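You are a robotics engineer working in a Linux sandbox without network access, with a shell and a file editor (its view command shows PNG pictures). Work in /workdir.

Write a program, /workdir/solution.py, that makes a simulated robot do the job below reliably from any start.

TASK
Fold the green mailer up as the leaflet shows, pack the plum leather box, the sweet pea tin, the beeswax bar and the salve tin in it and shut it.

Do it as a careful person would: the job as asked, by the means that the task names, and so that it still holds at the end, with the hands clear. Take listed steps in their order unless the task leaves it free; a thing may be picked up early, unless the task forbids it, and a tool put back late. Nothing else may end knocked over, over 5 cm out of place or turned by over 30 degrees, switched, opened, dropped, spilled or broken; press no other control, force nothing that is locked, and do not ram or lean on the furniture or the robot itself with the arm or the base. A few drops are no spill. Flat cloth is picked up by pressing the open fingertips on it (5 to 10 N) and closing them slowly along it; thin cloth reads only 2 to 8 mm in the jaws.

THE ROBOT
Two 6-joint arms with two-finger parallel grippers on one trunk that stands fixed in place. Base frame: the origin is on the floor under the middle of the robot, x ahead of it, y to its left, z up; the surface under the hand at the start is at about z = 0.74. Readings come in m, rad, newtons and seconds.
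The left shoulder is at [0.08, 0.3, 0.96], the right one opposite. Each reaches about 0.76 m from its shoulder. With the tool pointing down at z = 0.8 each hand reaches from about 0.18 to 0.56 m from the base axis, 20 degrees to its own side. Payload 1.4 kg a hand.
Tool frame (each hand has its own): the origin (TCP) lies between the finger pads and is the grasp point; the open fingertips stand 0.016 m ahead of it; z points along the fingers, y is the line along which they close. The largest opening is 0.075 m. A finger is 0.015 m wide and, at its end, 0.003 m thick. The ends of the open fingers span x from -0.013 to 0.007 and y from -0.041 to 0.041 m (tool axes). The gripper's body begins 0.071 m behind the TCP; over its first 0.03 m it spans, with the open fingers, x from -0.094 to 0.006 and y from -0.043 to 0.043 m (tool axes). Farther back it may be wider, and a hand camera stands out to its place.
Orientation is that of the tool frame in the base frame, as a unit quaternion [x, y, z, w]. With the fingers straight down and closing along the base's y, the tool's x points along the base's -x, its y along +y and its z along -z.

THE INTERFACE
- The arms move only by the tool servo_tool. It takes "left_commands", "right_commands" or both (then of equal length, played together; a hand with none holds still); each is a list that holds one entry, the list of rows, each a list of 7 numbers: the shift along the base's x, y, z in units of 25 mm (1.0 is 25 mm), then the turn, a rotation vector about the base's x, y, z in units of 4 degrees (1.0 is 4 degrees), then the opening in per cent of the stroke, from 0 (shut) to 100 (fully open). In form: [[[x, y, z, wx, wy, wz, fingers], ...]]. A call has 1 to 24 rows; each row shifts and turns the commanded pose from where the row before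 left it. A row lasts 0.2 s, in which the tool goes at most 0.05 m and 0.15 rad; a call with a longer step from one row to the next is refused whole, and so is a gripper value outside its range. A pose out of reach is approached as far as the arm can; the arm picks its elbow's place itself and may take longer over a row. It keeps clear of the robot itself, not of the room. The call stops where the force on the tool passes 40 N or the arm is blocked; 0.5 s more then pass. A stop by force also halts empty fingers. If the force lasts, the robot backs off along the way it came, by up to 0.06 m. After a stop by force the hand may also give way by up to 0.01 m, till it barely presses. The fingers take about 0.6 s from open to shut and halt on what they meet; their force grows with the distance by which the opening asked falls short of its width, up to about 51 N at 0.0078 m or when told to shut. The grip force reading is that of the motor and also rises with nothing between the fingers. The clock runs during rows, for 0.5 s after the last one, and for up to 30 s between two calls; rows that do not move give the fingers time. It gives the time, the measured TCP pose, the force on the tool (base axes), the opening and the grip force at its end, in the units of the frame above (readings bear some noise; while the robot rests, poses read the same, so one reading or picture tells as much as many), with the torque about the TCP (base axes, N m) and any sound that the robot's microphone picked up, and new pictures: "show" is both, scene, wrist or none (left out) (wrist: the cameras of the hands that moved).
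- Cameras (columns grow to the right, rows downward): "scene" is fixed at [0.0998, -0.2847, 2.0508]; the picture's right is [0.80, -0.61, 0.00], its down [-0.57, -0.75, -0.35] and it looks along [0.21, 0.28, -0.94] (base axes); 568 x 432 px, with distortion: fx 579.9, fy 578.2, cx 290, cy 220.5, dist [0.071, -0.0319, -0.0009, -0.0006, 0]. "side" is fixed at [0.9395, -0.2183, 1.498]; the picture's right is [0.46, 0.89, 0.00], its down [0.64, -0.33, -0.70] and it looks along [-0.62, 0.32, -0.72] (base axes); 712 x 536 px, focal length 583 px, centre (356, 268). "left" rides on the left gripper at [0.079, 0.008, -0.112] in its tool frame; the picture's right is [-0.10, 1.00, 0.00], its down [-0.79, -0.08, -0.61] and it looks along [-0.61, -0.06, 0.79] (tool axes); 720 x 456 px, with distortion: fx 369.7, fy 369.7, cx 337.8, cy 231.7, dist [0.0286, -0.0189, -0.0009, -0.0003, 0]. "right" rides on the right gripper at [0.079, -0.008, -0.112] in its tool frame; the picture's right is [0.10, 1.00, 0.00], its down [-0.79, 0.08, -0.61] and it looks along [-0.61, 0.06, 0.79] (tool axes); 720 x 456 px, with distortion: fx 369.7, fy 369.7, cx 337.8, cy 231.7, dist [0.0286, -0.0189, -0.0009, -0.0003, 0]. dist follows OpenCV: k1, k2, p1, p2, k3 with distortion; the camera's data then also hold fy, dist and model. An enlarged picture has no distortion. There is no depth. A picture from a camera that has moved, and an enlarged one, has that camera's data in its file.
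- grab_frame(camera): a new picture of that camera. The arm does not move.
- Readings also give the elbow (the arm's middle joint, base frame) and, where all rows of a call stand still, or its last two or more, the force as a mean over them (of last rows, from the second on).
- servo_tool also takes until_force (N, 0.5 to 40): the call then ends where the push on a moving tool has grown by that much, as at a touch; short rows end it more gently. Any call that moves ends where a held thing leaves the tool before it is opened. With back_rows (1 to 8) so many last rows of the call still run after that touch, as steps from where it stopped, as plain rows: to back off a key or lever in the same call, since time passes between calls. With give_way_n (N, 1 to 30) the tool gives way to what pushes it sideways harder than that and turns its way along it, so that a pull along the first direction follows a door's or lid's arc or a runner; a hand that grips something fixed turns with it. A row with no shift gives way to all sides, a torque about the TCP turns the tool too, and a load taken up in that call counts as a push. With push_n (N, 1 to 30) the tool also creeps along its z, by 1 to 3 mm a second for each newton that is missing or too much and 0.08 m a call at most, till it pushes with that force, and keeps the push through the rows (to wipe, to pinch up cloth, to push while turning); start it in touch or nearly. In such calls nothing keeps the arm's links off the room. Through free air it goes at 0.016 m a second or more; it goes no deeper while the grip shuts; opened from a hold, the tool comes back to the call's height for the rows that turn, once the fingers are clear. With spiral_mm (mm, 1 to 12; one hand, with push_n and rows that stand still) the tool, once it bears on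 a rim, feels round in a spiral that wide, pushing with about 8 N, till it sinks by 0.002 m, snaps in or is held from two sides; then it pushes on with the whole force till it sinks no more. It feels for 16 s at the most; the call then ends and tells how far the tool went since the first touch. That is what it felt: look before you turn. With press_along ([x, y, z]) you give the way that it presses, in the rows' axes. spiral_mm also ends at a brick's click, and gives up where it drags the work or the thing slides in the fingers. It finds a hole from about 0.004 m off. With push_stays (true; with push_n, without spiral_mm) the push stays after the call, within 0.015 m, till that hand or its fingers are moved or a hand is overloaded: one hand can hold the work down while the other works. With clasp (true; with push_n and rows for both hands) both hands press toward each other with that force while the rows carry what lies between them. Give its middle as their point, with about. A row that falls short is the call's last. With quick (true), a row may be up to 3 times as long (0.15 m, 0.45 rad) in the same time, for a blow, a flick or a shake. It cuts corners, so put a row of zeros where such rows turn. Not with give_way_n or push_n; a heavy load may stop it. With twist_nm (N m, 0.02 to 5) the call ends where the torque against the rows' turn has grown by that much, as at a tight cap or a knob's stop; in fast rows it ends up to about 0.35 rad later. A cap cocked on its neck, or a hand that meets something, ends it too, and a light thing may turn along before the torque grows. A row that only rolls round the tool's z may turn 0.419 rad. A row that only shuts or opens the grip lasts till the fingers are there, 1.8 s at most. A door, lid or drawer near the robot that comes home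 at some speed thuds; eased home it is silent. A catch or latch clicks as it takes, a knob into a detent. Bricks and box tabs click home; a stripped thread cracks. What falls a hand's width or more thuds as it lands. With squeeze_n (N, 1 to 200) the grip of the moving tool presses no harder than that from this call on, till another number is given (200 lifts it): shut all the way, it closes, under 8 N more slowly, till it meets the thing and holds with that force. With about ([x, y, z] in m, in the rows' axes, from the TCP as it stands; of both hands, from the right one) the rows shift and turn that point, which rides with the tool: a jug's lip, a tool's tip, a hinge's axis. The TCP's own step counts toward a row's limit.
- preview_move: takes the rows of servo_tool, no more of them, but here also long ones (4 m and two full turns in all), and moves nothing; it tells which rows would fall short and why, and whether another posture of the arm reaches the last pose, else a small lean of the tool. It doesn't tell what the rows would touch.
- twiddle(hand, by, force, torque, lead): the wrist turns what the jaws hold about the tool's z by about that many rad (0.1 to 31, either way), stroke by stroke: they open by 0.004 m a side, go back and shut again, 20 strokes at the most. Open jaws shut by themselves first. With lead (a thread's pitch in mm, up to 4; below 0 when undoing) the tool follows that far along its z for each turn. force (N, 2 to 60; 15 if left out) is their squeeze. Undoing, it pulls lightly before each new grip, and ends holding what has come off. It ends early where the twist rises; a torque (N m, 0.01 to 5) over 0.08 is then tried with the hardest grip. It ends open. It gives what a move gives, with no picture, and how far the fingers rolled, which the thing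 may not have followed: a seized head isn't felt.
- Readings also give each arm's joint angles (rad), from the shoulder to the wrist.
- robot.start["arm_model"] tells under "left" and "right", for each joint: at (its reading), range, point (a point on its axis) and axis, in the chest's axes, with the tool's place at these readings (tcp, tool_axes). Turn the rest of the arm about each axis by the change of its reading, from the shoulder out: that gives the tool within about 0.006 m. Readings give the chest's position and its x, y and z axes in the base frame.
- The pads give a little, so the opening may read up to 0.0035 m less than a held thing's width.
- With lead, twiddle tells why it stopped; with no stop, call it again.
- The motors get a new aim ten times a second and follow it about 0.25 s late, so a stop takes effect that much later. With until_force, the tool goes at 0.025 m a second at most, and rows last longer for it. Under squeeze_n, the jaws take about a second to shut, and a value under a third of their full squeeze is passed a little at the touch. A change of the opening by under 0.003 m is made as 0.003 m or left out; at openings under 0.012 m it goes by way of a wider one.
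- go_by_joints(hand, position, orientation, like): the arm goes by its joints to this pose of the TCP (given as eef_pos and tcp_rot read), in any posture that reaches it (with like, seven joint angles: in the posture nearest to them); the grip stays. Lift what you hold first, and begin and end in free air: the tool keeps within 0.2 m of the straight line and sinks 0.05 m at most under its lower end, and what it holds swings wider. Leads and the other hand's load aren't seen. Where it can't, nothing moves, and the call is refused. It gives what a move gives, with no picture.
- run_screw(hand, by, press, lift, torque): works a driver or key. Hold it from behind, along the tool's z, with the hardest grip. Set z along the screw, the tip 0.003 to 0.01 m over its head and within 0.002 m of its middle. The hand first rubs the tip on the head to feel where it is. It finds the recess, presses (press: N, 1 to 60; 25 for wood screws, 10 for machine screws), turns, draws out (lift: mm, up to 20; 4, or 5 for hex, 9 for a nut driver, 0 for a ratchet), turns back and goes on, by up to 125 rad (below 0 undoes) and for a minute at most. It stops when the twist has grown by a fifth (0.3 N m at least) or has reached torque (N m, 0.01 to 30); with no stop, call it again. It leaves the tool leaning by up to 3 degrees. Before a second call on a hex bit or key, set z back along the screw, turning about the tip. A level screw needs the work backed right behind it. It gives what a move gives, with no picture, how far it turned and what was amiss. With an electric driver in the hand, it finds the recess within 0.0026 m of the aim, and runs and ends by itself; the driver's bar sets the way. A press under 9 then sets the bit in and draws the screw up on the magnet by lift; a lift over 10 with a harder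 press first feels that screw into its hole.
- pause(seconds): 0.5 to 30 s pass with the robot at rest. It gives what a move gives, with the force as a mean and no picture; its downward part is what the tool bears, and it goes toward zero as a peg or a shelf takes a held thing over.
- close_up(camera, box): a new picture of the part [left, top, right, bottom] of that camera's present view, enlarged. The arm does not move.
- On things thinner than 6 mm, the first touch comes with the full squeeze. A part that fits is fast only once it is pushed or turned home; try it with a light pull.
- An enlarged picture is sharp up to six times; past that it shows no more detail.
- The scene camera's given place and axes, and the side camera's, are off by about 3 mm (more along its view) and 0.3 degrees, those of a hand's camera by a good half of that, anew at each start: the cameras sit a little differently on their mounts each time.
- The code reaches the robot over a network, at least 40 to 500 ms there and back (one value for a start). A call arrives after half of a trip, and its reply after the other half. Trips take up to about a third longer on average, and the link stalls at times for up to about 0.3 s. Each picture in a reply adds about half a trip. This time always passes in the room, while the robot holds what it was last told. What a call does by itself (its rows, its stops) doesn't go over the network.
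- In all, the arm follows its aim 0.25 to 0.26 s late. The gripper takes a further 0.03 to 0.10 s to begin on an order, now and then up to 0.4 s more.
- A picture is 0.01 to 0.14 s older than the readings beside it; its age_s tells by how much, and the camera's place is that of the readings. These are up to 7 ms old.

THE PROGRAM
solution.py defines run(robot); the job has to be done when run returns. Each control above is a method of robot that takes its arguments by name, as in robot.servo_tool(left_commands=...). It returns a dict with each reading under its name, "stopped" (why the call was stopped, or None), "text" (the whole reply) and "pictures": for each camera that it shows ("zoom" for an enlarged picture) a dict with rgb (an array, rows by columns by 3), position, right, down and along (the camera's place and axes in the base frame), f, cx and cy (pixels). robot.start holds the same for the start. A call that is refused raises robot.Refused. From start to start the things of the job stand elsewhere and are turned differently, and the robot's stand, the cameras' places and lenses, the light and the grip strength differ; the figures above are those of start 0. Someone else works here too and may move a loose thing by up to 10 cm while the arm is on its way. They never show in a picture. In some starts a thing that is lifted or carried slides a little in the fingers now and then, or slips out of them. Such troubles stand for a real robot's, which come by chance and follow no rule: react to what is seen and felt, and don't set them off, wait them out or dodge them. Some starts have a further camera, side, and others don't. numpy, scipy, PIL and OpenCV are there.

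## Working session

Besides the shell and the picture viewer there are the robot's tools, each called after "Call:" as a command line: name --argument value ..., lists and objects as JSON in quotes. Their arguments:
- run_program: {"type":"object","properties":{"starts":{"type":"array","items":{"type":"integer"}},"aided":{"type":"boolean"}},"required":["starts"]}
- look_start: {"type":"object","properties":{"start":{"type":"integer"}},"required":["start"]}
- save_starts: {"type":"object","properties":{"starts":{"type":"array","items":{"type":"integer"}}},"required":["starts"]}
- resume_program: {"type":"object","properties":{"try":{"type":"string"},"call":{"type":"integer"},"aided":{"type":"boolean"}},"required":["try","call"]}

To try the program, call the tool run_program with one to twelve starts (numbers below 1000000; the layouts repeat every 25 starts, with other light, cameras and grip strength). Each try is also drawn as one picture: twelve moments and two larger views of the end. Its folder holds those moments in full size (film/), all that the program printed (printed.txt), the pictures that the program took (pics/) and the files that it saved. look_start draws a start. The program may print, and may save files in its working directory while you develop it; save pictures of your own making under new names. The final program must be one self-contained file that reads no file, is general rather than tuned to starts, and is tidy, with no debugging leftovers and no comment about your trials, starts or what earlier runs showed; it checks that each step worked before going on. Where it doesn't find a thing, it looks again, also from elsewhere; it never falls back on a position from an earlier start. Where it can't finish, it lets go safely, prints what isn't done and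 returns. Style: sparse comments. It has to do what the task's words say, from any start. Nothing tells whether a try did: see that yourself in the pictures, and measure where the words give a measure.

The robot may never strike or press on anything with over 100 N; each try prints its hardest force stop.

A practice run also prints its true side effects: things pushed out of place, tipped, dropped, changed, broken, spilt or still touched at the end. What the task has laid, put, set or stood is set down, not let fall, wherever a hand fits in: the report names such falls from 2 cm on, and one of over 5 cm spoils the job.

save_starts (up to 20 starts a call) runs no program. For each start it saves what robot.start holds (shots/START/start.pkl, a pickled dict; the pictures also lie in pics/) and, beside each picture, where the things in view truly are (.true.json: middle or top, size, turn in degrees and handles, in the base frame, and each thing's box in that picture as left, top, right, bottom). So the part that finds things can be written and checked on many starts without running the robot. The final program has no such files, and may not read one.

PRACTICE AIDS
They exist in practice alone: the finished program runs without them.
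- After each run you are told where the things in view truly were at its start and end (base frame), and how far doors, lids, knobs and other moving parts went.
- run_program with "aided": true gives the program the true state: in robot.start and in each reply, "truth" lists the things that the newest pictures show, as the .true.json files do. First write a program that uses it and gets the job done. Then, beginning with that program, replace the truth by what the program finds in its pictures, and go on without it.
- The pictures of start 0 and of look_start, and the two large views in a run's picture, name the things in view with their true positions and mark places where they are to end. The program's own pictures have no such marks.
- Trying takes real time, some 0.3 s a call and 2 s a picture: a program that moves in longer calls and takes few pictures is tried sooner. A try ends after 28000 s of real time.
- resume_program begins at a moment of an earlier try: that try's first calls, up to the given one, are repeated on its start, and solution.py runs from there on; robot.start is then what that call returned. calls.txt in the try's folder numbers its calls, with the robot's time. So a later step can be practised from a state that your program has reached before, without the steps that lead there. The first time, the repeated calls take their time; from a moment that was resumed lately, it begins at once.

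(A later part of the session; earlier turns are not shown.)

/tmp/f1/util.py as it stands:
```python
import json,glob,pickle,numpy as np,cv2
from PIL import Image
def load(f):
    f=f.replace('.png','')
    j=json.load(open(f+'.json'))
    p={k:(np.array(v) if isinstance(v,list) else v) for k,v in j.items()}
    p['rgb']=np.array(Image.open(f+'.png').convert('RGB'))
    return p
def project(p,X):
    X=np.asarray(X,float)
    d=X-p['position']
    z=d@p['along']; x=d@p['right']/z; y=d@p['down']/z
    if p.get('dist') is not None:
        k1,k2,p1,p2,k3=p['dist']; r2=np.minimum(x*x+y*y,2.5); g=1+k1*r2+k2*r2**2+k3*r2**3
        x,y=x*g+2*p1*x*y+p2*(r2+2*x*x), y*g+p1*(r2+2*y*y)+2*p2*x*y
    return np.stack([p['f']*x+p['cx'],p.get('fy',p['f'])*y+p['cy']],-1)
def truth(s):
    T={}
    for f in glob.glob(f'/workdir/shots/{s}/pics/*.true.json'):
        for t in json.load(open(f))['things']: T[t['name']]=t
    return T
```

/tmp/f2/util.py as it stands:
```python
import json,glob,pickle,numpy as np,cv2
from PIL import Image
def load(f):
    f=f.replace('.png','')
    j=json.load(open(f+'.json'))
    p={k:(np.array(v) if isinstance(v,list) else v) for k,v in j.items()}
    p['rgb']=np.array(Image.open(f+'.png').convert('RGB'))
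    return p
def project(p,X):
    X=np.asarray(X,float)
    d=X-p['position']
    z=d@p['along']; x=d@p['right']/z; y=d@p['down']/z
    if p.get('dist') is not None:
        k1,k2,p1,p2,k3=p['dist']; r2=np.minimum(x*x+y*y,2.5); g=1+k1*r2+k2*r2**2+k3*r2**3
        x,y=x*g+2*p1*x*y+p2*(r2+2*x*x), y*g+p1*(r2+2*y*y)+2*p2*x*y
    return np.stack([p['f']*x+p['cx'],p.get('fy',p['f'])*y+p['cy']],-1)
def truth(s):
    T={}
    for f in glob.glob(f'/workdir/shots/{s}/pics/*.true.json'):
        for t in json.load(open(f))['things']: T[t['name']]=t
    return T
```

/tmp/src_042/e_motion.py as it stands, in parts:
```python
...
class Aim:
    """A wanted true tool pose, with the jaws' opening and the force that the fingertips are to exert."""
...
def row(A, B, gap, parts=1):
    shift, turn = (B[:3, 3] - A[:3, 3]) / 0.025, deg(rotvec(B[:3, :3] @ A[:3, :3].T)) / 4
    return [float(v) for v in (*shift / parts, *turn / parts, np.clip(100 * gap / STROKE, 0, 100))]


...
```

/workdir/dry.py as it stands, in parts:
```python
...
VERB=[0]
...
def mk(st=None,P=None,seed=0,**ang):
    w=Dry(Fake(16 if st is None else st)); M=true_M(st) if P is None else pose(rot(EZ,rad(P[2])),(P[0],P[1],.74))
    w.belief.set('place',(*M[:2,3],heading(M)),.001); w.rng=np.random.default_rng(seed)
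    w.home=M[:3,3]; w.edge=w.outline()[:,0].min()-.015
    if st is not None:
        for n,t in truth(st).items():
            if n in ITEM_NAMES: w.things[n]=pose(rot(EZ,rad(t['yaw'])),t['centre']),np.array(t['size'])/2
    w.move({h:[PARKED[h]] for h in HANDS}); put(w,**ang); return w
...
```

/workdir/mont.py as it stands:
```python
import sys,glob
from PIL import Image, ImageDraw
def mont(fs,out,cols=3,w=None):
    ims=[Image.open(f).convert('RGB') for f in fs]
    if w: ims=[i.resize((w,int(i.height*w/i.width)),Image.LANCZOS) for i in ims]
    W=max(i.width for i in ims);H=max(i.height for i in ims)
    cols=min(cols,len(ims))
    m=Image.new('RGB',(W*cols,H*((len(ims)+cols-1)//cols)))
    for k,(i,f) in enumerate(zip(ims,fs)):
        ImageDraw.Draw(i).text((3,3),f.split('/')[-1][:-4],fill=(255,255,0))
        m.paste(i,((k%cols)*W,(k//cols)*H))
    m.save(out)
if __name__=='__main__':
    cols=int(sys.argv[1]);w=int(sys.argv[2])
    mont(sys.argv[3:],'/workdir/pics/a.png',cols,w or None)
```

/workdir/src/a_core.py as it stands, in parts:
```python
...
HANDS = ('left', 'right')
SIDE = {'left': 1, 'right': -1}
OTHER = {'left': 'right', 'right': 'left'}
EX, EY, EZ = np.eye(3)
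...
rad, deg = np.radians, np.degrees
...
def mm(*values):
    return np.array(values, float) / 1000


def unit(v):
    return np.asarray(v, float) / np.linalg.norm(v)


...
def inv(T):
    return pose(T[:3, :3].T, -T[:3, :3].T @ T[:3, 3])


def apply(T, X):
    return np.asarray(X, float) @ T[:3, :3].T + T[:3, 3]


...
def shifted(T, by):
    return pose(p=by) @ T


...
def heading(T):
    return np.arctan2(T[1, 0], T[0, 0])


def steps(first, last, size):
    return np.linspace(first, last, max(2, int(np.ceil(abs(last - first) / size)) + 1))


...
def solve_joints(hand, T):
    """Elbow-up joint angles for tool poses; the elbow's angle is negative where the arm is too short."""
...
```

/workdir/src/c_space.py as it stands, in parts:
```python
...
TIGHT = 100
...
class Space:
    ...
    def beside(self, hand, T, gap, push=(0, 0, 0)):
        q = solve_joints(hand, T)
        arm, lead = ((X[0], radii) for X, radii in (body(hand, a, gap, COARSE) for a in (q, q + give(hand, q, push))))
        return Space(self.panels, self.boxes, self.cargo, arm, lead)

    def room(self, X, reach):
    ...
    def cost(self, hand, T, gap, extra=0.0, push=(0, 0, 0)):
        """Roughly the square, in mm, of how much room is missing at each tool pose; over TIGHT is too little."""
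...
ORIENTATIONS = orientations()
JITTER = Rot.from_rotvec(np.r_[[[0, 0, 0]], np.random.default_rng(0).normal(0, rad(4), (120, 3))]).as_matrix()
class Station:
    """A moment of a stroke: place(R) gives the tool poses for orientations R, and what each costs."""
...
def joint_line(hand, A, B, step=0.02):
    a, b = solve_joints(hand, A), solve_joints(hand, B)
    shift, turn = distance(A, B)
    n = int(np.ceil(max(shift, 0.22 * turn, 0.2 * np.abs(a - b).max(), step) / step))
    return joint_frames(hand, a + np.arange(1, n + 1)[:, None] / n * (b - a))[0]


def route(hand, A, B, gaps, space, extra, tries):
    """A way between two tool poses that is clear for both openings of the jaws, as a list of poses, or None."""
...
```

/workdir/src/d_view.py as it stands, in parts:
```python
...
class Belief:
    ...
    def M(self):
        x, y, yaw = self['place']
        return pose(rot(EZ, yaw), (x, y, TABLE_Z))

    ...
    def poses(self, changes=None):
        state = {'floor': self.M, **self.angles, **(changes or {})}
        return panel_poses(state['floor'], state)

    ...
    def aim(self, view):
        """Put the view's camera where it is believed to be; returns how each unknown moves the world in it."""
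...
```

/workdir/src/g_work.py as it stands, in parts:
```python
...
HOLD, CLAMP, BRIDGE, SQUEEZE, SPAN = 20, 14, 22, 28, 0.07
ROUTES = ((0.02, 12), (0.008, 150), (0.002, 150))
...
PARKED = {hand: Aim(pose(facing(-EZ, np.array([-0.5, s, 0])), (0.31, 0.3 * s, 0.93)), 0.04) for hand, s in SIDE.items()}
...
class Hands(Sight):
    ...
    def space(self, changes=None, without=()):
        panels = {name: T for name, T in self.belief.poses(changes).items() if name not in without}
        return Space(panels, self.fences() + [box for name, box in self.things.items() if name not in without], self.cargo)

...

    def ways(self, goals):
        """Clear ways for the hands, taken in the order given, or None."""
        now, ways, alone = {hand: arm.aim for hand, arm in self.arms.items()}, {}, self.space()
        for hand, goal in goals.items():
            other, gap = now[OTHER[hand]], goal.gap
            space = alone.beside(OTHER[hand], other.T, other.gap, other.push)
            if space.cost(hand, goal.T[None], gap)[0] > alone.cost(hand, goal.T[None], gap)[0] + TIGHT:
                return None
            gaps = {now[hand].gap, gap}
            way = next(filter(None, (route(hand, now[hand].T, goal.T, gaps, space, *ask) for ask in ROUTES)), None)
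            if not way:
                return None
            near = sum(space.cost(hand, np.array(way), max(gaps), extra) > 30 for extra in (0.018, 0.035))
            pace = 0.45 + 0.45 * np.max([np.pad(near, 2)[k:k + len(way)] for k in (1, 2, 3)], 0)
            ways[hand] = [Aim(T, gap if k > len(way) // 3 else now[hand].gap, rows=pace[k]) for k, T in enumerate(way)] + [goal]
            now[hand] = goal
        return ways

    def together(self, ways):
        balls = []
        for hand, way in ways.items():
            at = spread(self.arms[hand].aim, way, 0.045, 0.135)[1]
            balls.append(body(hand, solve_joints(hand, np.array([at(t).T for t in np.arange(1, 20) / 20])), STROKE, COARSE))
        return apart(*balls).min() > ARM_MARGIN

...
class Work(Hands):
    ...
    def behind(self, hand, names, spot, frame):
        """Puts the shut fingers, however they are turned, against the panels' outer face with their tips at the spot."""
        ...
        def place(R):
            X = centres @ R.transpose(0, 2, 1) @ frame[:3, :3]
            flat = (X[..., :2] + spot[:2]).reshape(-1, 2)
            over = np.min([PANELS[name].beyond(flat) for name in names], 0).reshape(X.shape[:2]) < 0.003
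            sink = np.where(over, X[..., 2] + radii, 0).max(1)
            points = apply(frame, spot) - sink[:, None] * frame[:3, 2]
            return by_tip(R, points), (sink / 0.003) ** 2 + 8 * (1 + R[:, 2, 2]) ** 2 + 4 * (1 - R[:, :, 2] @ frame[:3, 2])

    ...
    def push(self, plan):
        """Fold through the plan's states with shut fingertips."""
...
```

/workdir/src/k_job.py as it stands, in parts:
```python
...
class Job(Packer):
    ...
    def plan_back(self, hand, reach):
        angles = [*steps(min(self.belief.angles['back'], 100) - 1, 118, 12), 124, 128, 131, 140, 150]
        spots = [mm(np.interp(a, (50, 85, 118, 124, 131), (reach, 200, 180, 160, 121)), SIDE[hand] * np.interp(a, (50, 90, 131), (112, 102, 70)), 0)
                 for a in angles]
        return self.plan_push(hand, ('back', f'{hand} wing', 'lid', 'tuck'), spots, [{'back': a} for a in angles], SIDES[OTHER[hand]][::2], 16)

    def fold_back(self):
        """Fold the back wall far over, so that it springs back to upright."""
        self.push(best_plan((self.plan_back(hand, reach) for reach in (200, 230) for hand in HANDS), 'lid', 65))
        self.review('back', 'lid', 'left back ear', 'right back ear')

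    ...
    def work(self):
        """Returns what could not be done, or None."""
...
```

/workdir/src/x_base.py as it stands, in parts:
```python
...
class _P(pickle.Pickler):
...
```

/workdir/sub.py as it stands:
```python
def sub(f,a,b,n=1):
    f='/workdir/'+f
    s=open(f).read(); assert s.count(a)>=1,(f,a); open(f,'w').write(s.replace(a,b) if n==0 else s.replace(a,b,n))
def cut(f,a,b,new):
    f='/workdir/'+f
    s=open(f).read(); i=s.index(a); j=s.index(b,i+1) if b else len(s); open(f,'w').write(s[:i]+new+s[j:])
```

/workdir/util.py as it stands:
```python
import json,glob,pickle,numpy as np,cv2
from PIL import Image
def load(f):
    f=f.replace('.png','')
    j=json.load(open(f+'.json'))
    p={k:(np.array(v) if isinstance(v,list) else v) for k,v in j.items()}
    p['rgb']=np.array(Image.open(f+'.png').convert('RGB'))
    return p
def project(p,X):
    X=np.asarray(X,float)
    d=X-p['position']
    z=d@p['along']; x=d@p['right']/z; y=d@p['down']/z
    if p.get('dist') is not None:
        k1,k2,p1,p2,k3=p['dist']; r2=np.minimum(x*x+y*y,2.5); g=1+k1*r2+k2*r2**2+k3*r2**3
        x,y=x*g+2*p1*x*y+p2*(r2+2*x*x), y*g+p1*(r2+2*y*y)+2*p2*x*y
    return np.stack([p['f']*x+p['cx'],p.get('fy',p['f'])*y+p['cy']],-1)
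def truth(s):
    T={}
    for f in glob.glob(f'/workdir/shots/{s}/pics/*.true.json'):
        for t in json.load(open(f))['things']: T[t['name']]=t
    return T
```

```bash
cd /workdir; (python3 dry.py "range(0,25,2)" 0 0.001 > dry_a.txt 2>&1 &) ; timeout 570 python3 dry.py "range(1,25,2)" 0 0.001 > dry_b.txt 2>&1; cat dry_a.txt dry_b.txt | grep -v "wall clock" | cut -c1-600
```

```text
Could not fold the back wall at this try: no hand can get at the lid
Could not fold the back wall at this try: no hand can get at the lid
Could not fold the back wall at this try: no hand can get at the lid
Could not fold the back wall at this try: no hand can get at the lid
0 pack the plum leather box t=372 cpu=63 ["!! NoPlan('no hand can get at the lid')", 'fold the back wall', "!! NoPlan('no hand can get at the lid')", 'fold the back wall', "!! NoPlan('no hand can get at the lid')", 'fold the back wall', "!! NoPlan('no hand can get at the lid')", 'fold the back wall', 'shift the mailer', 'pack the plum leather box', 'pack the plum leather box', 'pack the plum leather box', 'pack the plum leather box']
2 None t=511 cpu=39 []
Could not fold the back wall at this try: no hand can get at the lid
4 None t=521 cpu=42 ["!! NoPlan('no hand can get at the lid')", 'fold the back wall', 'shift the mailer', 'pack the plum leather box']
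6 None t=503 cpu=35 []
Could not fold the back wall at this try: there is no clear way for the hands
Could not fold the back wall at this try: there is no clear way for the hands
Could not fold the back wall at this try: there is no clear way for the hands
8 None t=535 cpu=108 ['move the beeswax bar aside', "!! Failure('there is no clear way for the hands')", 'fold the back wall', "!! Failure('there is no clear way for the hands')", 'fold the back wall', "!! Failure('there is no clear way for the hands')", 'fold the back wall']
10 None t=507 cpu=38 []
12 None t=528 cpu=35 ['pack the beeswax bar']
14 None t=542 cpu=39 ['pack the beeswax bar', 'pack the salve tin']
Could not fold the back wall at this try: there is no clear way for the hands
16 None t=518 cpu=61 ['move the salve tin aside', "!! Failure('there is no clear way for the hands')", 'fold the back wall']
Could not fold the back wall at this try: there is no clear way for the hands
18 pack the plum leather box t=377 cpu=54 ["!! Failure('there is no clear way for the hands')", 'fold the back wall', 'pack the plum leather box', 'pack the plum leather box', 'pack the plum leather box', 'pack the plum leather box']
20 None t=510 cpu=38 []
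Could not fold the back wall at this try: no hand can get at the lid
Could not fold the back wall at this try: no hand can get at the lid
Could not fold the back wall at this try: no hand can get at the lid
1 None t=520 cpu=65 ["!! NoPlan('no hand can get at the lid')", 'fold the back wall', "!! NoPlan('no hand can get at the lid')", 'fold the back wall', "!! NoPlan('no hand can get at the lid')", 'fold the back wall', 'move the salve tin aside', 'shift the mailer']
Could not fold the back wall at this try: there is no clear way for the hands
Could not fold the back wall at this try: there is no clear way for the hands
Could not fold the back wall at this try: there is no clear way for the hands
Could not fold the back wall at this try: there is no clear way for the hands
Could not fold the back wall at this try: there is no clear way for the hands
3 fold the back wall t=48 cpu=91 ["!! Failure('there is no clear way for the hands')", 'fold the back wall', "!! Failure('there is no clear way for the hands')", 'fold the back wall', "!! Failure('there is no clear way for the hands')", 'fold the back wall', "!! Failure('there is no clear way for the hands')", 'fold the back wall', "!! Failure('there is no clear way for the hands')"]
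5 None t=510 cpu=44 []
Could not fold the back wall at this try: there is no clear way for the hands
7 None t=529 cpu=62 ["!! Failure('there is no clear way for the hands')", 'fold the back wall', 'move the plum leather box aside']
9 None t=502 cpu=43 []
11 None t=526 cpu=39 ['move the salve tin aside']
Could not pack the beeswax bar at this try: no hand can get at the beeswax bar
Could not pack the beeswax bar at this try: no hand can get at the beeswax bar
Could not pack the beeswax bar at this try: no hand can get at the beeswax bar
Could not pack the beeswax bar at this try: no hand can get at the beeswax bar
13 pack the beeswax bar t=417 cpu=29 ['move the beeswax bar aside', "!! NoPlan('no hand can get at the beeswax bar')", 'shift the mailer', 'pack the beeswax bar', "!! NoPlan('no hand can get at the beeswax bar')", 'shift the mailer', 'pack the beeswax bar', "!! NoPlan('no hand can get at the beeswax bar')", 'shift the mailer', 'pack the beeswax bar', "!! NoPlan('no hand can get at the beeswax bar')", 'shift the mailer', 'pack the beeswax bar']
15 None t=527 cpu=40 ['move the salve tin aside']
Could not pack the plum leather box at this try: no hand can get at the plum leather box
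Could not pack the plum leather box at this try: no hand can get at the plum leather box
Could not pack the plum leather box at this try: no hand can get at the plum leather box
17 None t=597 cpu=43 ["!! NoPlan('no hand can get at the plum leather box')", 'shift the mailer', 'pack the plum leather box', "!! NoPlan('no hand can get at the plum leather box')", 'shift the mailer', 'pack the plum leather box', "!! NoPlan('no hand can get at the plum leather box')", 'shift the mailer', 'pack the plum leather box', 'pack the plum leather box', 'pack the sweet pea tin']
19 None t=539 cpu=37 ['pack the beeswax bar', 'pack the sweet pea tin']
21 None t=519 cpu=35 ['pack the sweet pea tin']
```

```bash
cd /workdir; cat dry_a.txt dry_b.txt | grep -E "^2[234]" | cut -c1-500; cat > t1b.py <<'EOF'
from dry import *
VERB[0]=1
for st in (0,3):
    w=mk(st); w.noise=.001; w.until='start the front wall'
    try: w.work()
    except SystemExit: pass
EOF
python3 t1b.py 2>&1 | cut -c1-200 | head -90
```

```text
22 None t=506 cpu=37 []
wall clock 07:00:10
STEP start the back wall 3 [ 0.307  0.091 25.002] cpu 1
   hoist left back 65 0 (1, 0)
   across left 0 0.0 (((-0.088), 0), 1, (0, 0, 0.0))
   plan left 0 0 4.3 [ 75. -64.  19.]
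   miss [-0.1  0.1 -0. ]
   hoist left back 65 0 (1, 0)
STEP fold the back wall 45 [0.39  0.089 2.074] cpu 1
   steer left 130.51721493390966
   steer right 174.27764154829555
   steer left 138.82110883927325
   steer right 153.50246211639734
Could not fold the back wall at this try: no hand can get at the lid
NoPlan('no hand can get at the lid')
STEP fold the back wall 46 [0.391 0.09  1.833] cpu 8
   steer left 141.92469035786027
   steer right 176.1639558754935
   steer left 141.5734880151387
   steer right 133.82996080691308
Could not fold the back wall at this try: no hand can get at the lid
NoPlan('no hand can get at the lid')
STEP fold the back wall 46 [0.39  0.09  1.847] cpu 15
   steer left 141.73429016627858
   steer right 170.65765795178692
   steer left 140.4842105231985
   steer right 151.60756991122878
Could not fold the back wall at this try: no hand can get at the lid
NoPlan('no hand can get at the lid')
STEP fold the back wall 46 [0.388 0.09  1.418] cpu 22
   steer left 119.16935213679811
   steer right 154.69617610665858
   steer left 100.40559171471
   steer right 141.22171596153456
Could not fold the back wall at this try: no hand can get at the lid
NoPlan('no hand can get at the lid')
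STEP fold the back wall 47 [0.387 0.089 1.31 ] cpu 30
   steer left 119.2441356504606
   steer right 153.18276671860994
   plan left 99 0 53.6 [ -22. -194.   18.]
   steer right 139.0796398804772
STEP start the front wall 70 [0.387 0.09  1.265] cpu 37
wall clock 07:00:47
STEP start the back wall 3 [  0.345   0.069 -11.001] cpu 38
   hoist left back 65 0 (1, 0)
   across left 0 0.0 (((-0.088), 0), 1, (0, 0, 0.0))
   plan left 0 0 4.2 [100. -32.  19.]
   miss [-0.2  0.   0. ]
   hoist left back 65 0 (1, 0)
STEP fold the back wall 43 [ 0.39   0.049 -0.126] cpu 38
   plan left 47 0 53.6 [ -22. -194.   18.]
   plan right 35 0 53.6 [-22. 194.  18.]
   steer left 101.96305165842665
   plan right 40 0 53.6 [-22. 194.  18.]
Could not fold the back wall at this try: there is no clear way for the hands
Failure('there is no clear way for the hands')
STEP fold the back wall 46 [ 0.391  0.05  -0.368] cpu 57
   plan left 47 0 53.6 [ -22. -194.   18.]
   plan right 29 0 53.6 [-22. 194.  18.]
   steer left 105.13867601202489
   plan right 39 0 53.6 [-22. 194.  18.]
Could not fold the back wall at this try: there is no clear way for the hands
Failure('there is no clear way for the hands')
STEP fold the back wall 46 [ 0.39   0.05  -0.353] cpu 75
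   plan left 47 0 53.6 [ -22. -194.   18.]
   plan right 35 0 53.6 [-22. 194.  18.]
   steer left 104.73504609134007
   plan right 50 0 53.6 [-22. 194.  18.]
Could not fold the back wall at this try: there is no clear way for the hands
Failure('there is no clear way for the hands')
STEP fold the back wall 47 [ 0.388  0.05  -0.782] cpu 94
   plan left 47 0 53.6 [ -22. -194.   18.]
   plan right 33 0 53.6 [-22. 194.  18.]
   steer left 118.92758904927373
   plan right 44 0 53.6 [-22. 194.  18.]
Could not fold the back wall at this try: there is no clear way for the hands
Failure('there is no clear way for the hands')
STEP fold the back wall 47 [ 0.387  0.049 -0.891] cpu 110
   plan left 47 0 53.6 [ -22. -194.   18.]
   plan right 33 0 53.6 [-22. 194.  18.]
   steer left 117.32929303290128
   plan right 45 0 53.6 [-22. 194.  18.]
Could not fold the back wall at this try: there is no clear way for the hands
Failure('there is no clear way for the hands')
```

```bash
cd /workdir; cat > t1b.py <<'EOF'
from dry import *
for P in ((.39,.01,-2.5),(.39,.09,2),(.41,.05,0)):
  w=mk(None,P,back=24); w.home=np.array([P[0]-.06,P[1],.74])
  for h in HANDS:
    s=SIDE[h]; out=[]
    for a in (23,35,47):
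      fr=w.belief.poses({'back':a})['back']; row=[]
      for x,y in ((170,112),(200,112),(200,125),(200,135),(230,112),(230,125),(248,95),(248,105),(275,80)):
        st=Station(w.room(h,{'back':a}),0,(0,0,0),w.behind(h,('back',h+' wing','lid','tuck'),mm(x,s*y,0),fr))
        R=ORIENTATIONS
        for _ in range(3):
            T,wish=st.place(R); c=st.space.cost(h,T,0); k=(c+wish).argmin(); R=JITTER@T[k,:3,:3]
        row.append(f'{c[k]:.0f}+{wish[k]:.0f}')
      print(P,h,a,row)
EOF
python3 t1b.py 2>&1 | cut -c1-200 | head -90
```

```text
(0.39, 0.01, -2.5) left 23 ['5+41', '56+53', '8+28', '0+19', '82+53', '19+28', '100+87', '60+94', '3+33']
(0.39, 0.01, -2.5) left 35 ['0+29', '22+38', '3+27', '0+20', '18+43', '5+29', '16+52', '7+28', '0+17']
(0.39, 0.01, -2.5) left 47 ['1+31', '10+34', '1+26', '0+17', '13+35', '2+28', '1+26', '0+16', '0+15']
(0.39, 0.01, -2.5) right 23 ['12+35', '32+42', '2+25', '0+18', '35+38', '3+23', '49+73', '12+28', '0+19']
(0.39, 0.01, -2.5) right 35 ['0+25', '25+38', '2+24', '0+19', '11+29', '0+23', '0+30', '0+17', '0+14']
(0.39, 0.01, -2.5) right 47 ['1+26', '7+24', '0+21', '0+16', '5+26', '1+21', '0+18', '0+14', '0+16']
(0.39, 0.09, 2) left 23 ['7+38', '53+53', '9+31', '0+20', '48+40', '11+30', '75+87', '22+84', '0+20']
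(0.39, 0.09, 2) left 35 ['1+34', '30+48', '5+32', '0+21', '26+43', '4+34', '4+48', '3+28', '0+19']
(0.39, 0.09, 2) left 47 ['8+36', '18+40', '3+23', '0+17', '9+50', '4+25', '0+27', '0+16', '0+20']
(0.39, 0.09, 2) right 23 ['4+42', '47+50', '4+27', '0+19', '75+49', '16+27', '136+80', '76+72', '0+26']
(0.39, 0.09, 2) right 35 ['0+21', '7+28', '0+20', '0+17', '9+32', '1+18', '22+31', '3+17', '0+16']
(0.39, 0.09, 2) right 47 ['0+21', '5+25', '0+21', '0+15', '6+25', '1+19', '2+18', '0+16', '0+14']
(0.41, 0.05, 0) left 23 ['8+38', '49+51', '8+29', '0+22', '55+42', '9+25', '90+96', '46+94', '1+24']
(0.41, 0.05, 0) left 35 ['0+32', '27+42', '4+29', '0+22', '21+38', '4+28', '13+50', '0+40', '0+18']
(0.41, 0.05, 0) left 47 ['1+33', '13+38', '2+23', '0+16', '19+45', '4+32', '0+30', '0+17', '2+15']
(0.41, 0.05, 0) right 23 ['6+40', '37+45', '2+25', '0+18', '55+47', '10+24', '119+83', '74+81', '0+25']
(0.41, 0.05, 0) right 35 ['1+23', '9+29', '0+21', '0+18', '7+29', '1+22', '7+37', '6+24', '0+17']
(0.41, 0.05, 0) right 47 ['0+23', '7+28', '1+21', '0+17', '6+29', '1+22', '2+19', '0+17', '0+14']
```

```bash
cd /workdir; python3 - <<'EOF'
from sub import *
k='src/k_job.py'
sub(k,"np.interp(a, (50, 90, 131), (112, 102, 70))","np.interp(a, (25, 50, 90, 131), (128, 116, 102, 70))")
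sub(k,"for reach in (200, 230) for hand in HANDS), 'lid', 65)","for reach in (195, 178) for hand in HANDS), 'lid', 70)")
EOF
cat > t1b.py <<'EOF'
from dry import *
VERB[0]=0
for P in ((.39,.01,-2.5),(.39,.09,2),(.39,.05,0),(.41,.05,0),(.40,-.11,-3),(.375,-.01,2),(.42,-.03,2)):
 for b in (19,26):
  out=[]
  for reach in (195,178):
   for h in HANDS:
    w=mk(None,P,back=b); w.home=np.array([P[0]-.06,P[1],.74]); c=time.process_time()
    p=w.plan_back(h,reach); r='-'
    if p:
        r=f'{p.cost-53.6:.0f}'
        try: w.push(p)
        except Failure as e: r+='!'
    out.append(r)
  print(P,b,out,flush=True)
EOF
python3 t1b.py 2>&1 | cut -c1-200 | head -90
```

```text
(0.39, 0.01, -2.5) 19 ['27', '17', '27', '12']
(0.39, 0.01, -2.5) 26 ['18', '5', '17', '5']
(0.39, 0.09, 2) 19 ['33', '8', '35', '6']
(0.39, 0.09, 2) 26 ['40', '8', '30', '11']
(0.39, 0.05, 0) 19 ['19', '11', '20', '5']
(0.39, 0.05, 0) 26 ['24', '19', '16', '11']
(0.41, 0.05, 0) 19 ['20!', '11', '20', '11']
(0.41, 0.05, 0) 26 ['21', '26', '22', '11']
(0.4, -0.11, -3) 19 ['12', '34!', '13', '31']
(0.4, -0.11, -3) 26 ['13', '26', '8', '26']
(0.375, -0.01, 2) 19 ['14', '16', '7', '19']
(0.375, -0.01, 2) 26 ['7', '14', '6', '12']
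(0.42, -0.03, 2) 19 ['12', '26', '13', '34']
(0.42, -0.03, 2) 26 ['14', '27', '12', '38']
```

```bash
cd /workdir; cat > t1b.py <<'EOF'
from dry import *
for P,b,h in (((.41,.05,0),19,'left'),((.4,-.11,-3),19,'right')):
    w=mk(None,P,back=b); w.home=np.array([P[0]-.06,P[1],.74])
    p=w.plan_back(h,195); o=OTHER[h]
    E=p.entry.T; print((apply(inv(w.M),E[:3,3])*1000).round(),(w.M[:3,:3].T@E[:3,:3]).round(2).tolist(),(apply(inv(w.M),p.path[0].T[:3,3])*1000).round())
    sp=w.space(); print(solve_joints(h,E),solve_joints(h,PARKED[h].T))
    for g in (0,.04):
        print(g,[sp.cost(h,E[None],g,e).round() for e in (0,.002,.008,.02)])
    print(w.ways({h:p.entry}) is not None, w.ways({o:Aim(shifted(p.hold,.03*EZ),SPAN)}) is not None)
    L=joint_line(h,PARKED[h].T,E); print(sp.cost(h,L,0).round())
    for way in (EZ, -E[:3, 2], unit(EZ / 2 - E[:3, 2]), unit(EZ + SIDE[h] * EY), SIDE[h] * EY, unit(EZ - EX)):
        print(sp.cost(h,np.array([shifted(E,l*way) for l in (.01,.02,.04,.08,.13)]),0,.002).round())
EOF
python3 t1b.py 2>&1 | cut -c1-250 | head -90
```

```text
[187. 160.  26.] [[-0.95, -0.16, 0.25], [-0.3, 0.47, -0.83], [0.01, -0.87, -0.49]] [194. 141.  19.]
[-0.113  1.407  0.746  0.681  0.544  0.371] [ 0.145  0.023  2.002  1.116  1.571 -0.962]
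0 [array([0.]), array([0.]), array([0.]), array([189.])]
0.04 [array([3.]), array([16.]), array([189.]), array([1990.])]
False True
[0. 0. 0. 0. 0. 0. 0. 0. 0. 0. 0. 0. 0. 0. 0. 0. 1. 0. 0.]
[0. 6. 0. 0. 2.]
[    0.     0.     0.     1. 10000.]
[  0.   0.   0.   0. 171.]
[    0.     0.    23. 10000. 10000.]
[    0.     5.   318. 10000. 10000.]
[0. 0. 0. 0. 0.]
[ 177. -158.   29.] [[-0.97, 0.12, 0.22], [0.25, 0.41, 0.88], [0.01, 0.91, -0.42]] [ 191. -142.   29.]
[-0.259  1.409  0.768  0.87   0.441  0.121] [ 0.145  0.023  2.002  1.116  1.571 -0.962]
0 [array([0.]), array([0.]), array([1.]), array([409.])]
0.04 [array([9.]), array([26.]), array([192.]), array([2079.])]
False True
[0. 0. 0. 0. 0. 0. 0. 0. 0. 0. 0. 0. 0. 0. 0. 0. 0. 1. 4. 0.]
[ 3. 11.  0.  0.  0.]
[    0.     0.    15. 10000. 10000.]
[    0.     0.     0.   544. 10000.]
[    0.     0.   180. 10000. 10000.]
[    0.    53. 10000. 10000. 10000.]
[0. 2. 0. 0. 0.]
```

```bash
cd /workdir; python3 - <<'EOF'
from sub import *
g='src/g_work.py'
cut(g,'    def ways(self','    def together','''    def way(self, hand, start, goal, space):
        """Aims along a clear way. The jaws change their opening on the way, or else travel with the smaller one."""
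        wide, small = (choice((start, goal), key=lambda aim: aim.gap) for choice in (max, min))
        choices = [{start.gap, goal.gap}]
        if wide.gap > small.gap and all(space.cost(hand, wide.T[None], gap)[0] < 30 for gap in steps(small.gap, wide.gap, 0.01)[:-1]):
            choices.append({small.gap})
        for ask, gaps in product(ROUTES, choices):
            poses = route(hand, start.T, goal.T, gaps, space, *ask)
            if poses:
                near = sum(space.cost(hand, np.array(poses), max(gaps), extra) > 30 for extra in (0.018, 0.035))
                pace = 0.45 + 0.45 * np.max([np.pad(near, 2)[k:k + len(poses)] for k in (1, 2, 3)], 0)
                first, last = (gap if gap in gaps else small.gap for gap in (start.gap, goal.gap))
                way = [Aim(T, last if k > len(poses) // 3 else first, rows=pace[k]) for k, T in enumerate(poses)]
                return [Aim(start.T, first, rows=3)] * (first != start.gap) + way + [Aim(goal.T, goal.gap, rows=0.01 if last == goal.gap else 3)]

    def ways(self, goals):
        """Clear ways for the hands, taken in the order given, or None."""
        now, ways, alone = {hand: arm.aim for hand, arm in self.arms.items()}, {}, self.space()
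        for hand, goal in goals.items():
            other = now[OTHER[hand]]
            space = alone.beside(OTHER[hand], other.T, other.gap, other.push)
            if space.cost(hand, goal.T[None], goal.gap)[0] > alone.cost(hand, goal.T[None], goal.gap)[0] + TIGHT:
                return None
            ways[hand], now[hand] = self.way(hand, now[hand], goal, space), goal
            if not ways[hand]:
                return None
        return ways

''')
sub(g,"[Aim(start.T, first, rows=3)] * (first != start.gap)","[Aim(start.T, first, rows=3)] * int(first != start.gap)")
EOF
cat > t1b.py <<'EOF'
from dry import *
for P,b,h in (((.41,.05,0),19,'left'),((.4,-.11,-3),19,'right')):
    w=mk(None,P,back=b); w.home=np.array([P[0]-.06,P[1],.74])
    p=w.plan_back(h,195); w.push(p); print('ok')
for st in (0,18,13,17):
    w=mk(st); w.until='shift the mailer'; VERB[0]=0
    for n,(T,_) in w.things.items(): print(st,n,T[:2,3],round(deg(heading(T))))
    try: w.work()
    except SystemExit: pass
    _P(open(f'/tmp/box_{st}.pkl','wb')).dump(w.__dict__|{'robot':None})
    w.until='fold the tuck'; VERB[0]=1
    try: w.work()
    except SystemExit: pass
EOF
python3 t1b.py 2>&1 | cut -c1-250 | head -150
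```

```text
ok
ok
0 plum leather box [ 0.274 -0.234] 180
0 sweet pea tin [0.347 0.413] -140
0 beeswax bar [0.235 0.408] -164
0 salve tin [ 0.429 -0.227] 118
Traceback (most recent call last):
  File "/workdir/t1b.py", line 10, in <module>
    _P(open(f'/tmp/box_{st}.pkl','wb')).dump(w.__dict__|{'robot':None})
    ^^
NameError: name '_P' is not defined. Did you mean: 'P'?
```

```bash
cd /workdir; cat > t1b.py <<'EOF'
from dry import *
import dry
for st in (0,18,13,17):
    w=mk(st); w.until='shift the mailer'; VERB[0]=0
    for n,(T,_) in w.things.items(): print(st,n,T[:2,3],round(deg(heading(T))))
    try: w.work()
    except SystemExit: pass
    w.tries['shift the mailer']-=1
    dry._P(open(f'/tmp/box_{st}.pkl','wb')).dump(w.__dict__|{'robot':None})
    w.until='fold the tuck'; VERB[0]=1
    try: w.work()
    except SystemExit: pass
    for n,(T,_) in w.things.items(): print(st,n,T[:2,3],round(deg(heading(T))))
EOF
python3 t1b.py 2>&1 | cut -c1-250 | head -150
```

```text
0 plum leather box [ 0.274 -0.234] 180
0 sweet pea tin [0.347 0.413] -140
0 beeswax bar [0.235 0.408] -164
0 salve tin [ 0.429 -0.227] 118
STEP shift the mailer 266 [0.39 0.09 1.95] cpu 20
   slide left [78. 10.  0.  0.  0.]
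STEP pack the plum leather box 275 [0.41 0.   0.  ] cpu 21
   carry right plum leather box 709 (180, 0) 15 593 115 5
   carry right plum leather box 4 (180, 0) 0 0 3 3
STEP pack the plum leather box 299 [0.41 0.   0.  ] cpu 21
   carry right plum leather box 318 (180, -8) 15 202 115 5
   carry right plum leather box 3 (180, 0) 0 0 3 3
STEP pack the plum leather box 317 [0.41 0.   0.  ] cpu 21
   carry right plum leather box 318 (180, -8) 15 202 115 5
   carry right plum leather box 3 (180, 0) 0 0 3 3
STEP pack the plum leather box 334 [0.41 0.   0.  ] cpu 21
   carry right plum leather box 318 (180, -8) 15 202 115 5
   carry right plum leather box 3 (180, 0) 0 0 3 3
STEP pack the plum leather box 352 [0.41 0.   0.  ] cpu 21
   carry right plum leather box 318 (180, -8) 15 202 115 5
   carry right plum leather box 3 (180, 0) 0 0 3 3
0 sweet pea tin [0.347 0.413] -140
0 beeswax bar [0.235 0.408] -164
0 salve tin [ 0.429 -0.227] 118
0 plum leather box [ 0.324 -0.24 ] -130
wall clock 07:07:05
18 plum leather box [ 0.56  -0.261] -110
18 sweet pea tin [0.478 0.374] -166
18 beeswax bar [0.609 0.247] -179
18 salve tin [ 0.387 -0.279] -42
STEP shift the mailer 263 [ 0.39  0.03 -1.35] cpu 43
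   slide left [1. 0. 0. 0. 0.]
STEP pack the plum leather box 271 [0.41 0.   0.  ] cpu 43
   carry right plum leather box 122 (180, -8) 15 6 115 5
   carry right plum leather box 3 (180, 0) 5 0 3 3
STEP pack the plum leather box 296 [0.41 0.   0.  ] cpu 44
   carry right plum leather box 84 (180, -8) 20 71 12 5
   carry right plum leather box 3 (180, 0) 0 0 3 3
STEP pack the plum leather box 313 [0.41 0.   0.  ] cpu 44
   carry right plum leather box 84 (180, -8) 20 71 12 5
   carry right plum leather box 3 (180, 0) 0 0 3 3
STEP pack the plum leather box 331 [0.41 0.   0.  ] cpu 44
   carry right plum leather box 84 (180, -8) 20 71 12 5
   carry right plum leather box 3 (180, 0) 0 0 3 3
STEP pack the plum leather box 348 [0.41 0.   0.  ] cpu 44
   carry right plum leather box 84 (180, -8) 20 71 12 5
   carry right plum leather box 3 (180, 0) 0 0 3 3
18 sweet pea tin [0.478 0.374] -166
18 beeswax bar [0.609 0.247] -179
18 salve tin [ 0.387 -0.279] -42
18 plum leather box [ 0.48  -0.278] -130
wall clock 07:07:28
13 plum leather box [ 0.335 -0.445] 85
13 sweet pea tin [0.613 0.162] 88
13 beeswax bar [0.403 0.175] -133
13 salve tin [ 0.268 -0.351] 166
STEP shift the mailer 291 [ 0.39 -0.05  0.25] cpu 64
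   slide right [13.  0.  0.  0.  0.]
STEP pack the plum leather box 299 [0.41 0.   0.  ] cpu 64
   carry right plum leather box 6 (180, 0) 30 0 4 2
STEP pack the beeswax bar 328 [0.41 0.   0.  ] cpu 65
   carry left beeswax bar 844 (0, 8) 25 829 12 5
   carry left beeswax bar 206 (0, 18) 35 195 8 0
   carry right beeswax bar 4342 (180, -18) 55 3992 345 0
   carry right beeswax bar 5082 (180, -8) 55 5019 58 25
Could not pack the beeswax bar at this try: no hand can get at the beeswax bar
NoPlan('no hand can get at the beeswax bar')
STEP shift the mailer 329 [0.41 0.   0.  ] cpu 65
   astride left 1 (34, -12)
   slide left [0. 0. 0. 0. 0.]
STEP pack the beeswax bar 342 [0.424 0.    0.   ] cpu 66
   carry left beeswax bar 672 (0, 8) 25 657 12 5
   carry left beeswax bar 265 (0, 18) 35 255 7 0
   carry right beeswax bar 3471 (180, -18) 50 3435 32 0
   carry right beeswax bar 3501 (180, -8) 55 3438 58 25
Could not pack the beeswax bar at this try: no hand can get at the beeswax bar
NoPlan('no hand can get at the beeswax bar')
STEP shift the mailer 346 [0.424 0.    0.   ] cpu 66
   astride left 0 (42, -12)
   slide left [  0.   0.   6.  51. 140.]
STEP pack the beeswax bar 354 [0.424 0.    0.   ] cpu 66
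   carry left beeswax bar 672 (0, 8) 25 657 12 5
   carry left beeswax bar 265 (0, 18) 35 255 7 0
   carry right beeswax bar 3471 (180, -18) 50 3435 32 0
   carry right beeswax bar 3501 (180, -8) 55 3438 58 25
Could not pack the beeswax bar at this try: no hand can get at the beeswax bar
NoPlan('no hand can get at the beeswax bar')
STEP shift the mailer 358 [0.424 0.    0.   ] cpu 66
   astride left 0 (42, -12)
   slide left [ 0.  0.  0.  4. 24.]
STEP pack the beeswax bar 369 [0.41  0.025 0.   ] cpu 66
   carry left beeswax bar 1425 (180, -8) 15 1270 155 5
   carry left beeswax bar 539 (0, 18) 35 528 8 0
   carry right beeswax bar 4731 (180, -18) 55 4381 345 0
   carry right beeswax bar 6309 (180, -8) 55 6246 58 25
Could not pack the beeswax bar at this try: no hand can get at the beeswax bar
NoPlan('no hand can get at the beeswax bar')
STEP shift the mailer 374 [0.41  0.025 0.   ] cpu 66
   astride left 1 (34, -12)
   slide left [0. 0. 0. 0. 0.]
STEP pack the beeswax bar 385 [ 0.41  -0.025  0.   ] cpu 66
   carry left beeswax bar 64 (0, 8) 20 50 12 5
   carry left beeswax bar 20 (0, 18) 30 14 3 0
   carry right beeswax bar 3102 (180, -18) 45 3098 0 0
   carry right beeswax bar 4331 (180, -8) 45 4315 12 8
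13 sweet pea tin [0.613 0.162] 88
13 salve tin [ 0.268 -0.351] 166
13 plum leather box [ 0.41  -0.086] -180
13 beeswax bar [0.408 0.177] -50
wall clock 07:07:50
17 plum leather box [ 0.465 -0.302] -110
17 sweet pea tin [0.675 0.404] -44
17 beeswax bar [0.471 0.453] 63
17 salve tin [ 0.699 -0.109] 145
STEP shift the mailer 273 [ 0.39  0.01 -2.45] cpu 90
   slide left [0. 0. 0. 0. 0.]
STEP pack the plum leather box 280 [0.41 0.   0.  ] cpu 90
   carry right plum leather box 305 (0, 0) 20 291 12 5
   carry right plum leather box 292 (0, 0) 20 291 0 0
   carry left plum leather box 30004 (180, 0) 0 30000 0 0
   carry left plum leather box 30009 (0, 0) 30 30000 4 2
Could not pack the plum leather box at this try: no hand can get at the plum leather box
NoPlan('no hand can get at the plum leather box')
STEP shift the mailer 285 [0.41 0.   0.  ] cpu 90
   astride left 1 (34, -12)
   slide left [0. 0. 0. 0. 0.]
STEP pack the plum leather box 296 [0.424 0.    0.   ] cpu 90
   carry right plum leather box 505 (0, 0) 20 492 12 5
   carry right plum leather box 110 (0, 18) 20 109 0 0
   carry left plum leather box 30004 (180, 0) 0 30000 0 0
   carry left plum leather box 30009 (0, 0) 30 30000 4 2
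Could not pack the plum leather box at this try: no hand can get at the plum leather box
NoPlan('no hand can get at the plum leather box')
STEP shift the mailer 301 [0.424 0.    0.   ] cpu 90
   astride left 0 (42, -12)
   slide left [  0.   0.   6.  51. 140.]
STEP pack the plum leather box 308 [0.424 0.    0.   ] cpu 90
   carry right plum leather box 505 (0, 0) 20 492 12 5
   carry right plum leather box 110 (0, 18) 20 109 0 0
   carry left plum leather box 30004 (180, 0) 0 30000 0 0
   carry left plum leather box 30009 (0, 0) 30 30000 4 2
Could not pack the plum leather box at this try: no hand can get at the plum leather box
NoPlan('no hand can get at the plum leather box')
STEP shift the mailer 313 [0.424 0.    0.   ] cpu 90
   astride left 0 (42, -12)
   slide left [ 0.  0.  0.  4. 24.]
STEP pack the plum leather box 324 [0.41  0.025 0.   ] cpu 90
   carry right plum leather box 100 (0, 8) 20 87 12 5
   carry right plum leather box 100 (0, 18) 20 99 0 0
   carry left plum leather box 30004 (180, 0) 0 30000 0 1
```

```bash
cd /workdir; ls shots/17 shots/17/pics; python3 mont.py 3 600 shots/17/pics/*scene.png shots/13/pics/*scene.png shots/0/pics/*scene.png shots/24/pics/*scene.png shots/8/pics/*scene.png shots/18/pics/*scene.png
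```

```text
shots/17:
pics
start.pkl

shots/17/pics:
000_left.json
000_left.png
000_left.true.json
000_right.json
000_right.png
000_right.true.json
000_scene.json
000_scene.png
000_scene.true.json
000_side.json
000_side.png
000_side.true.json
```

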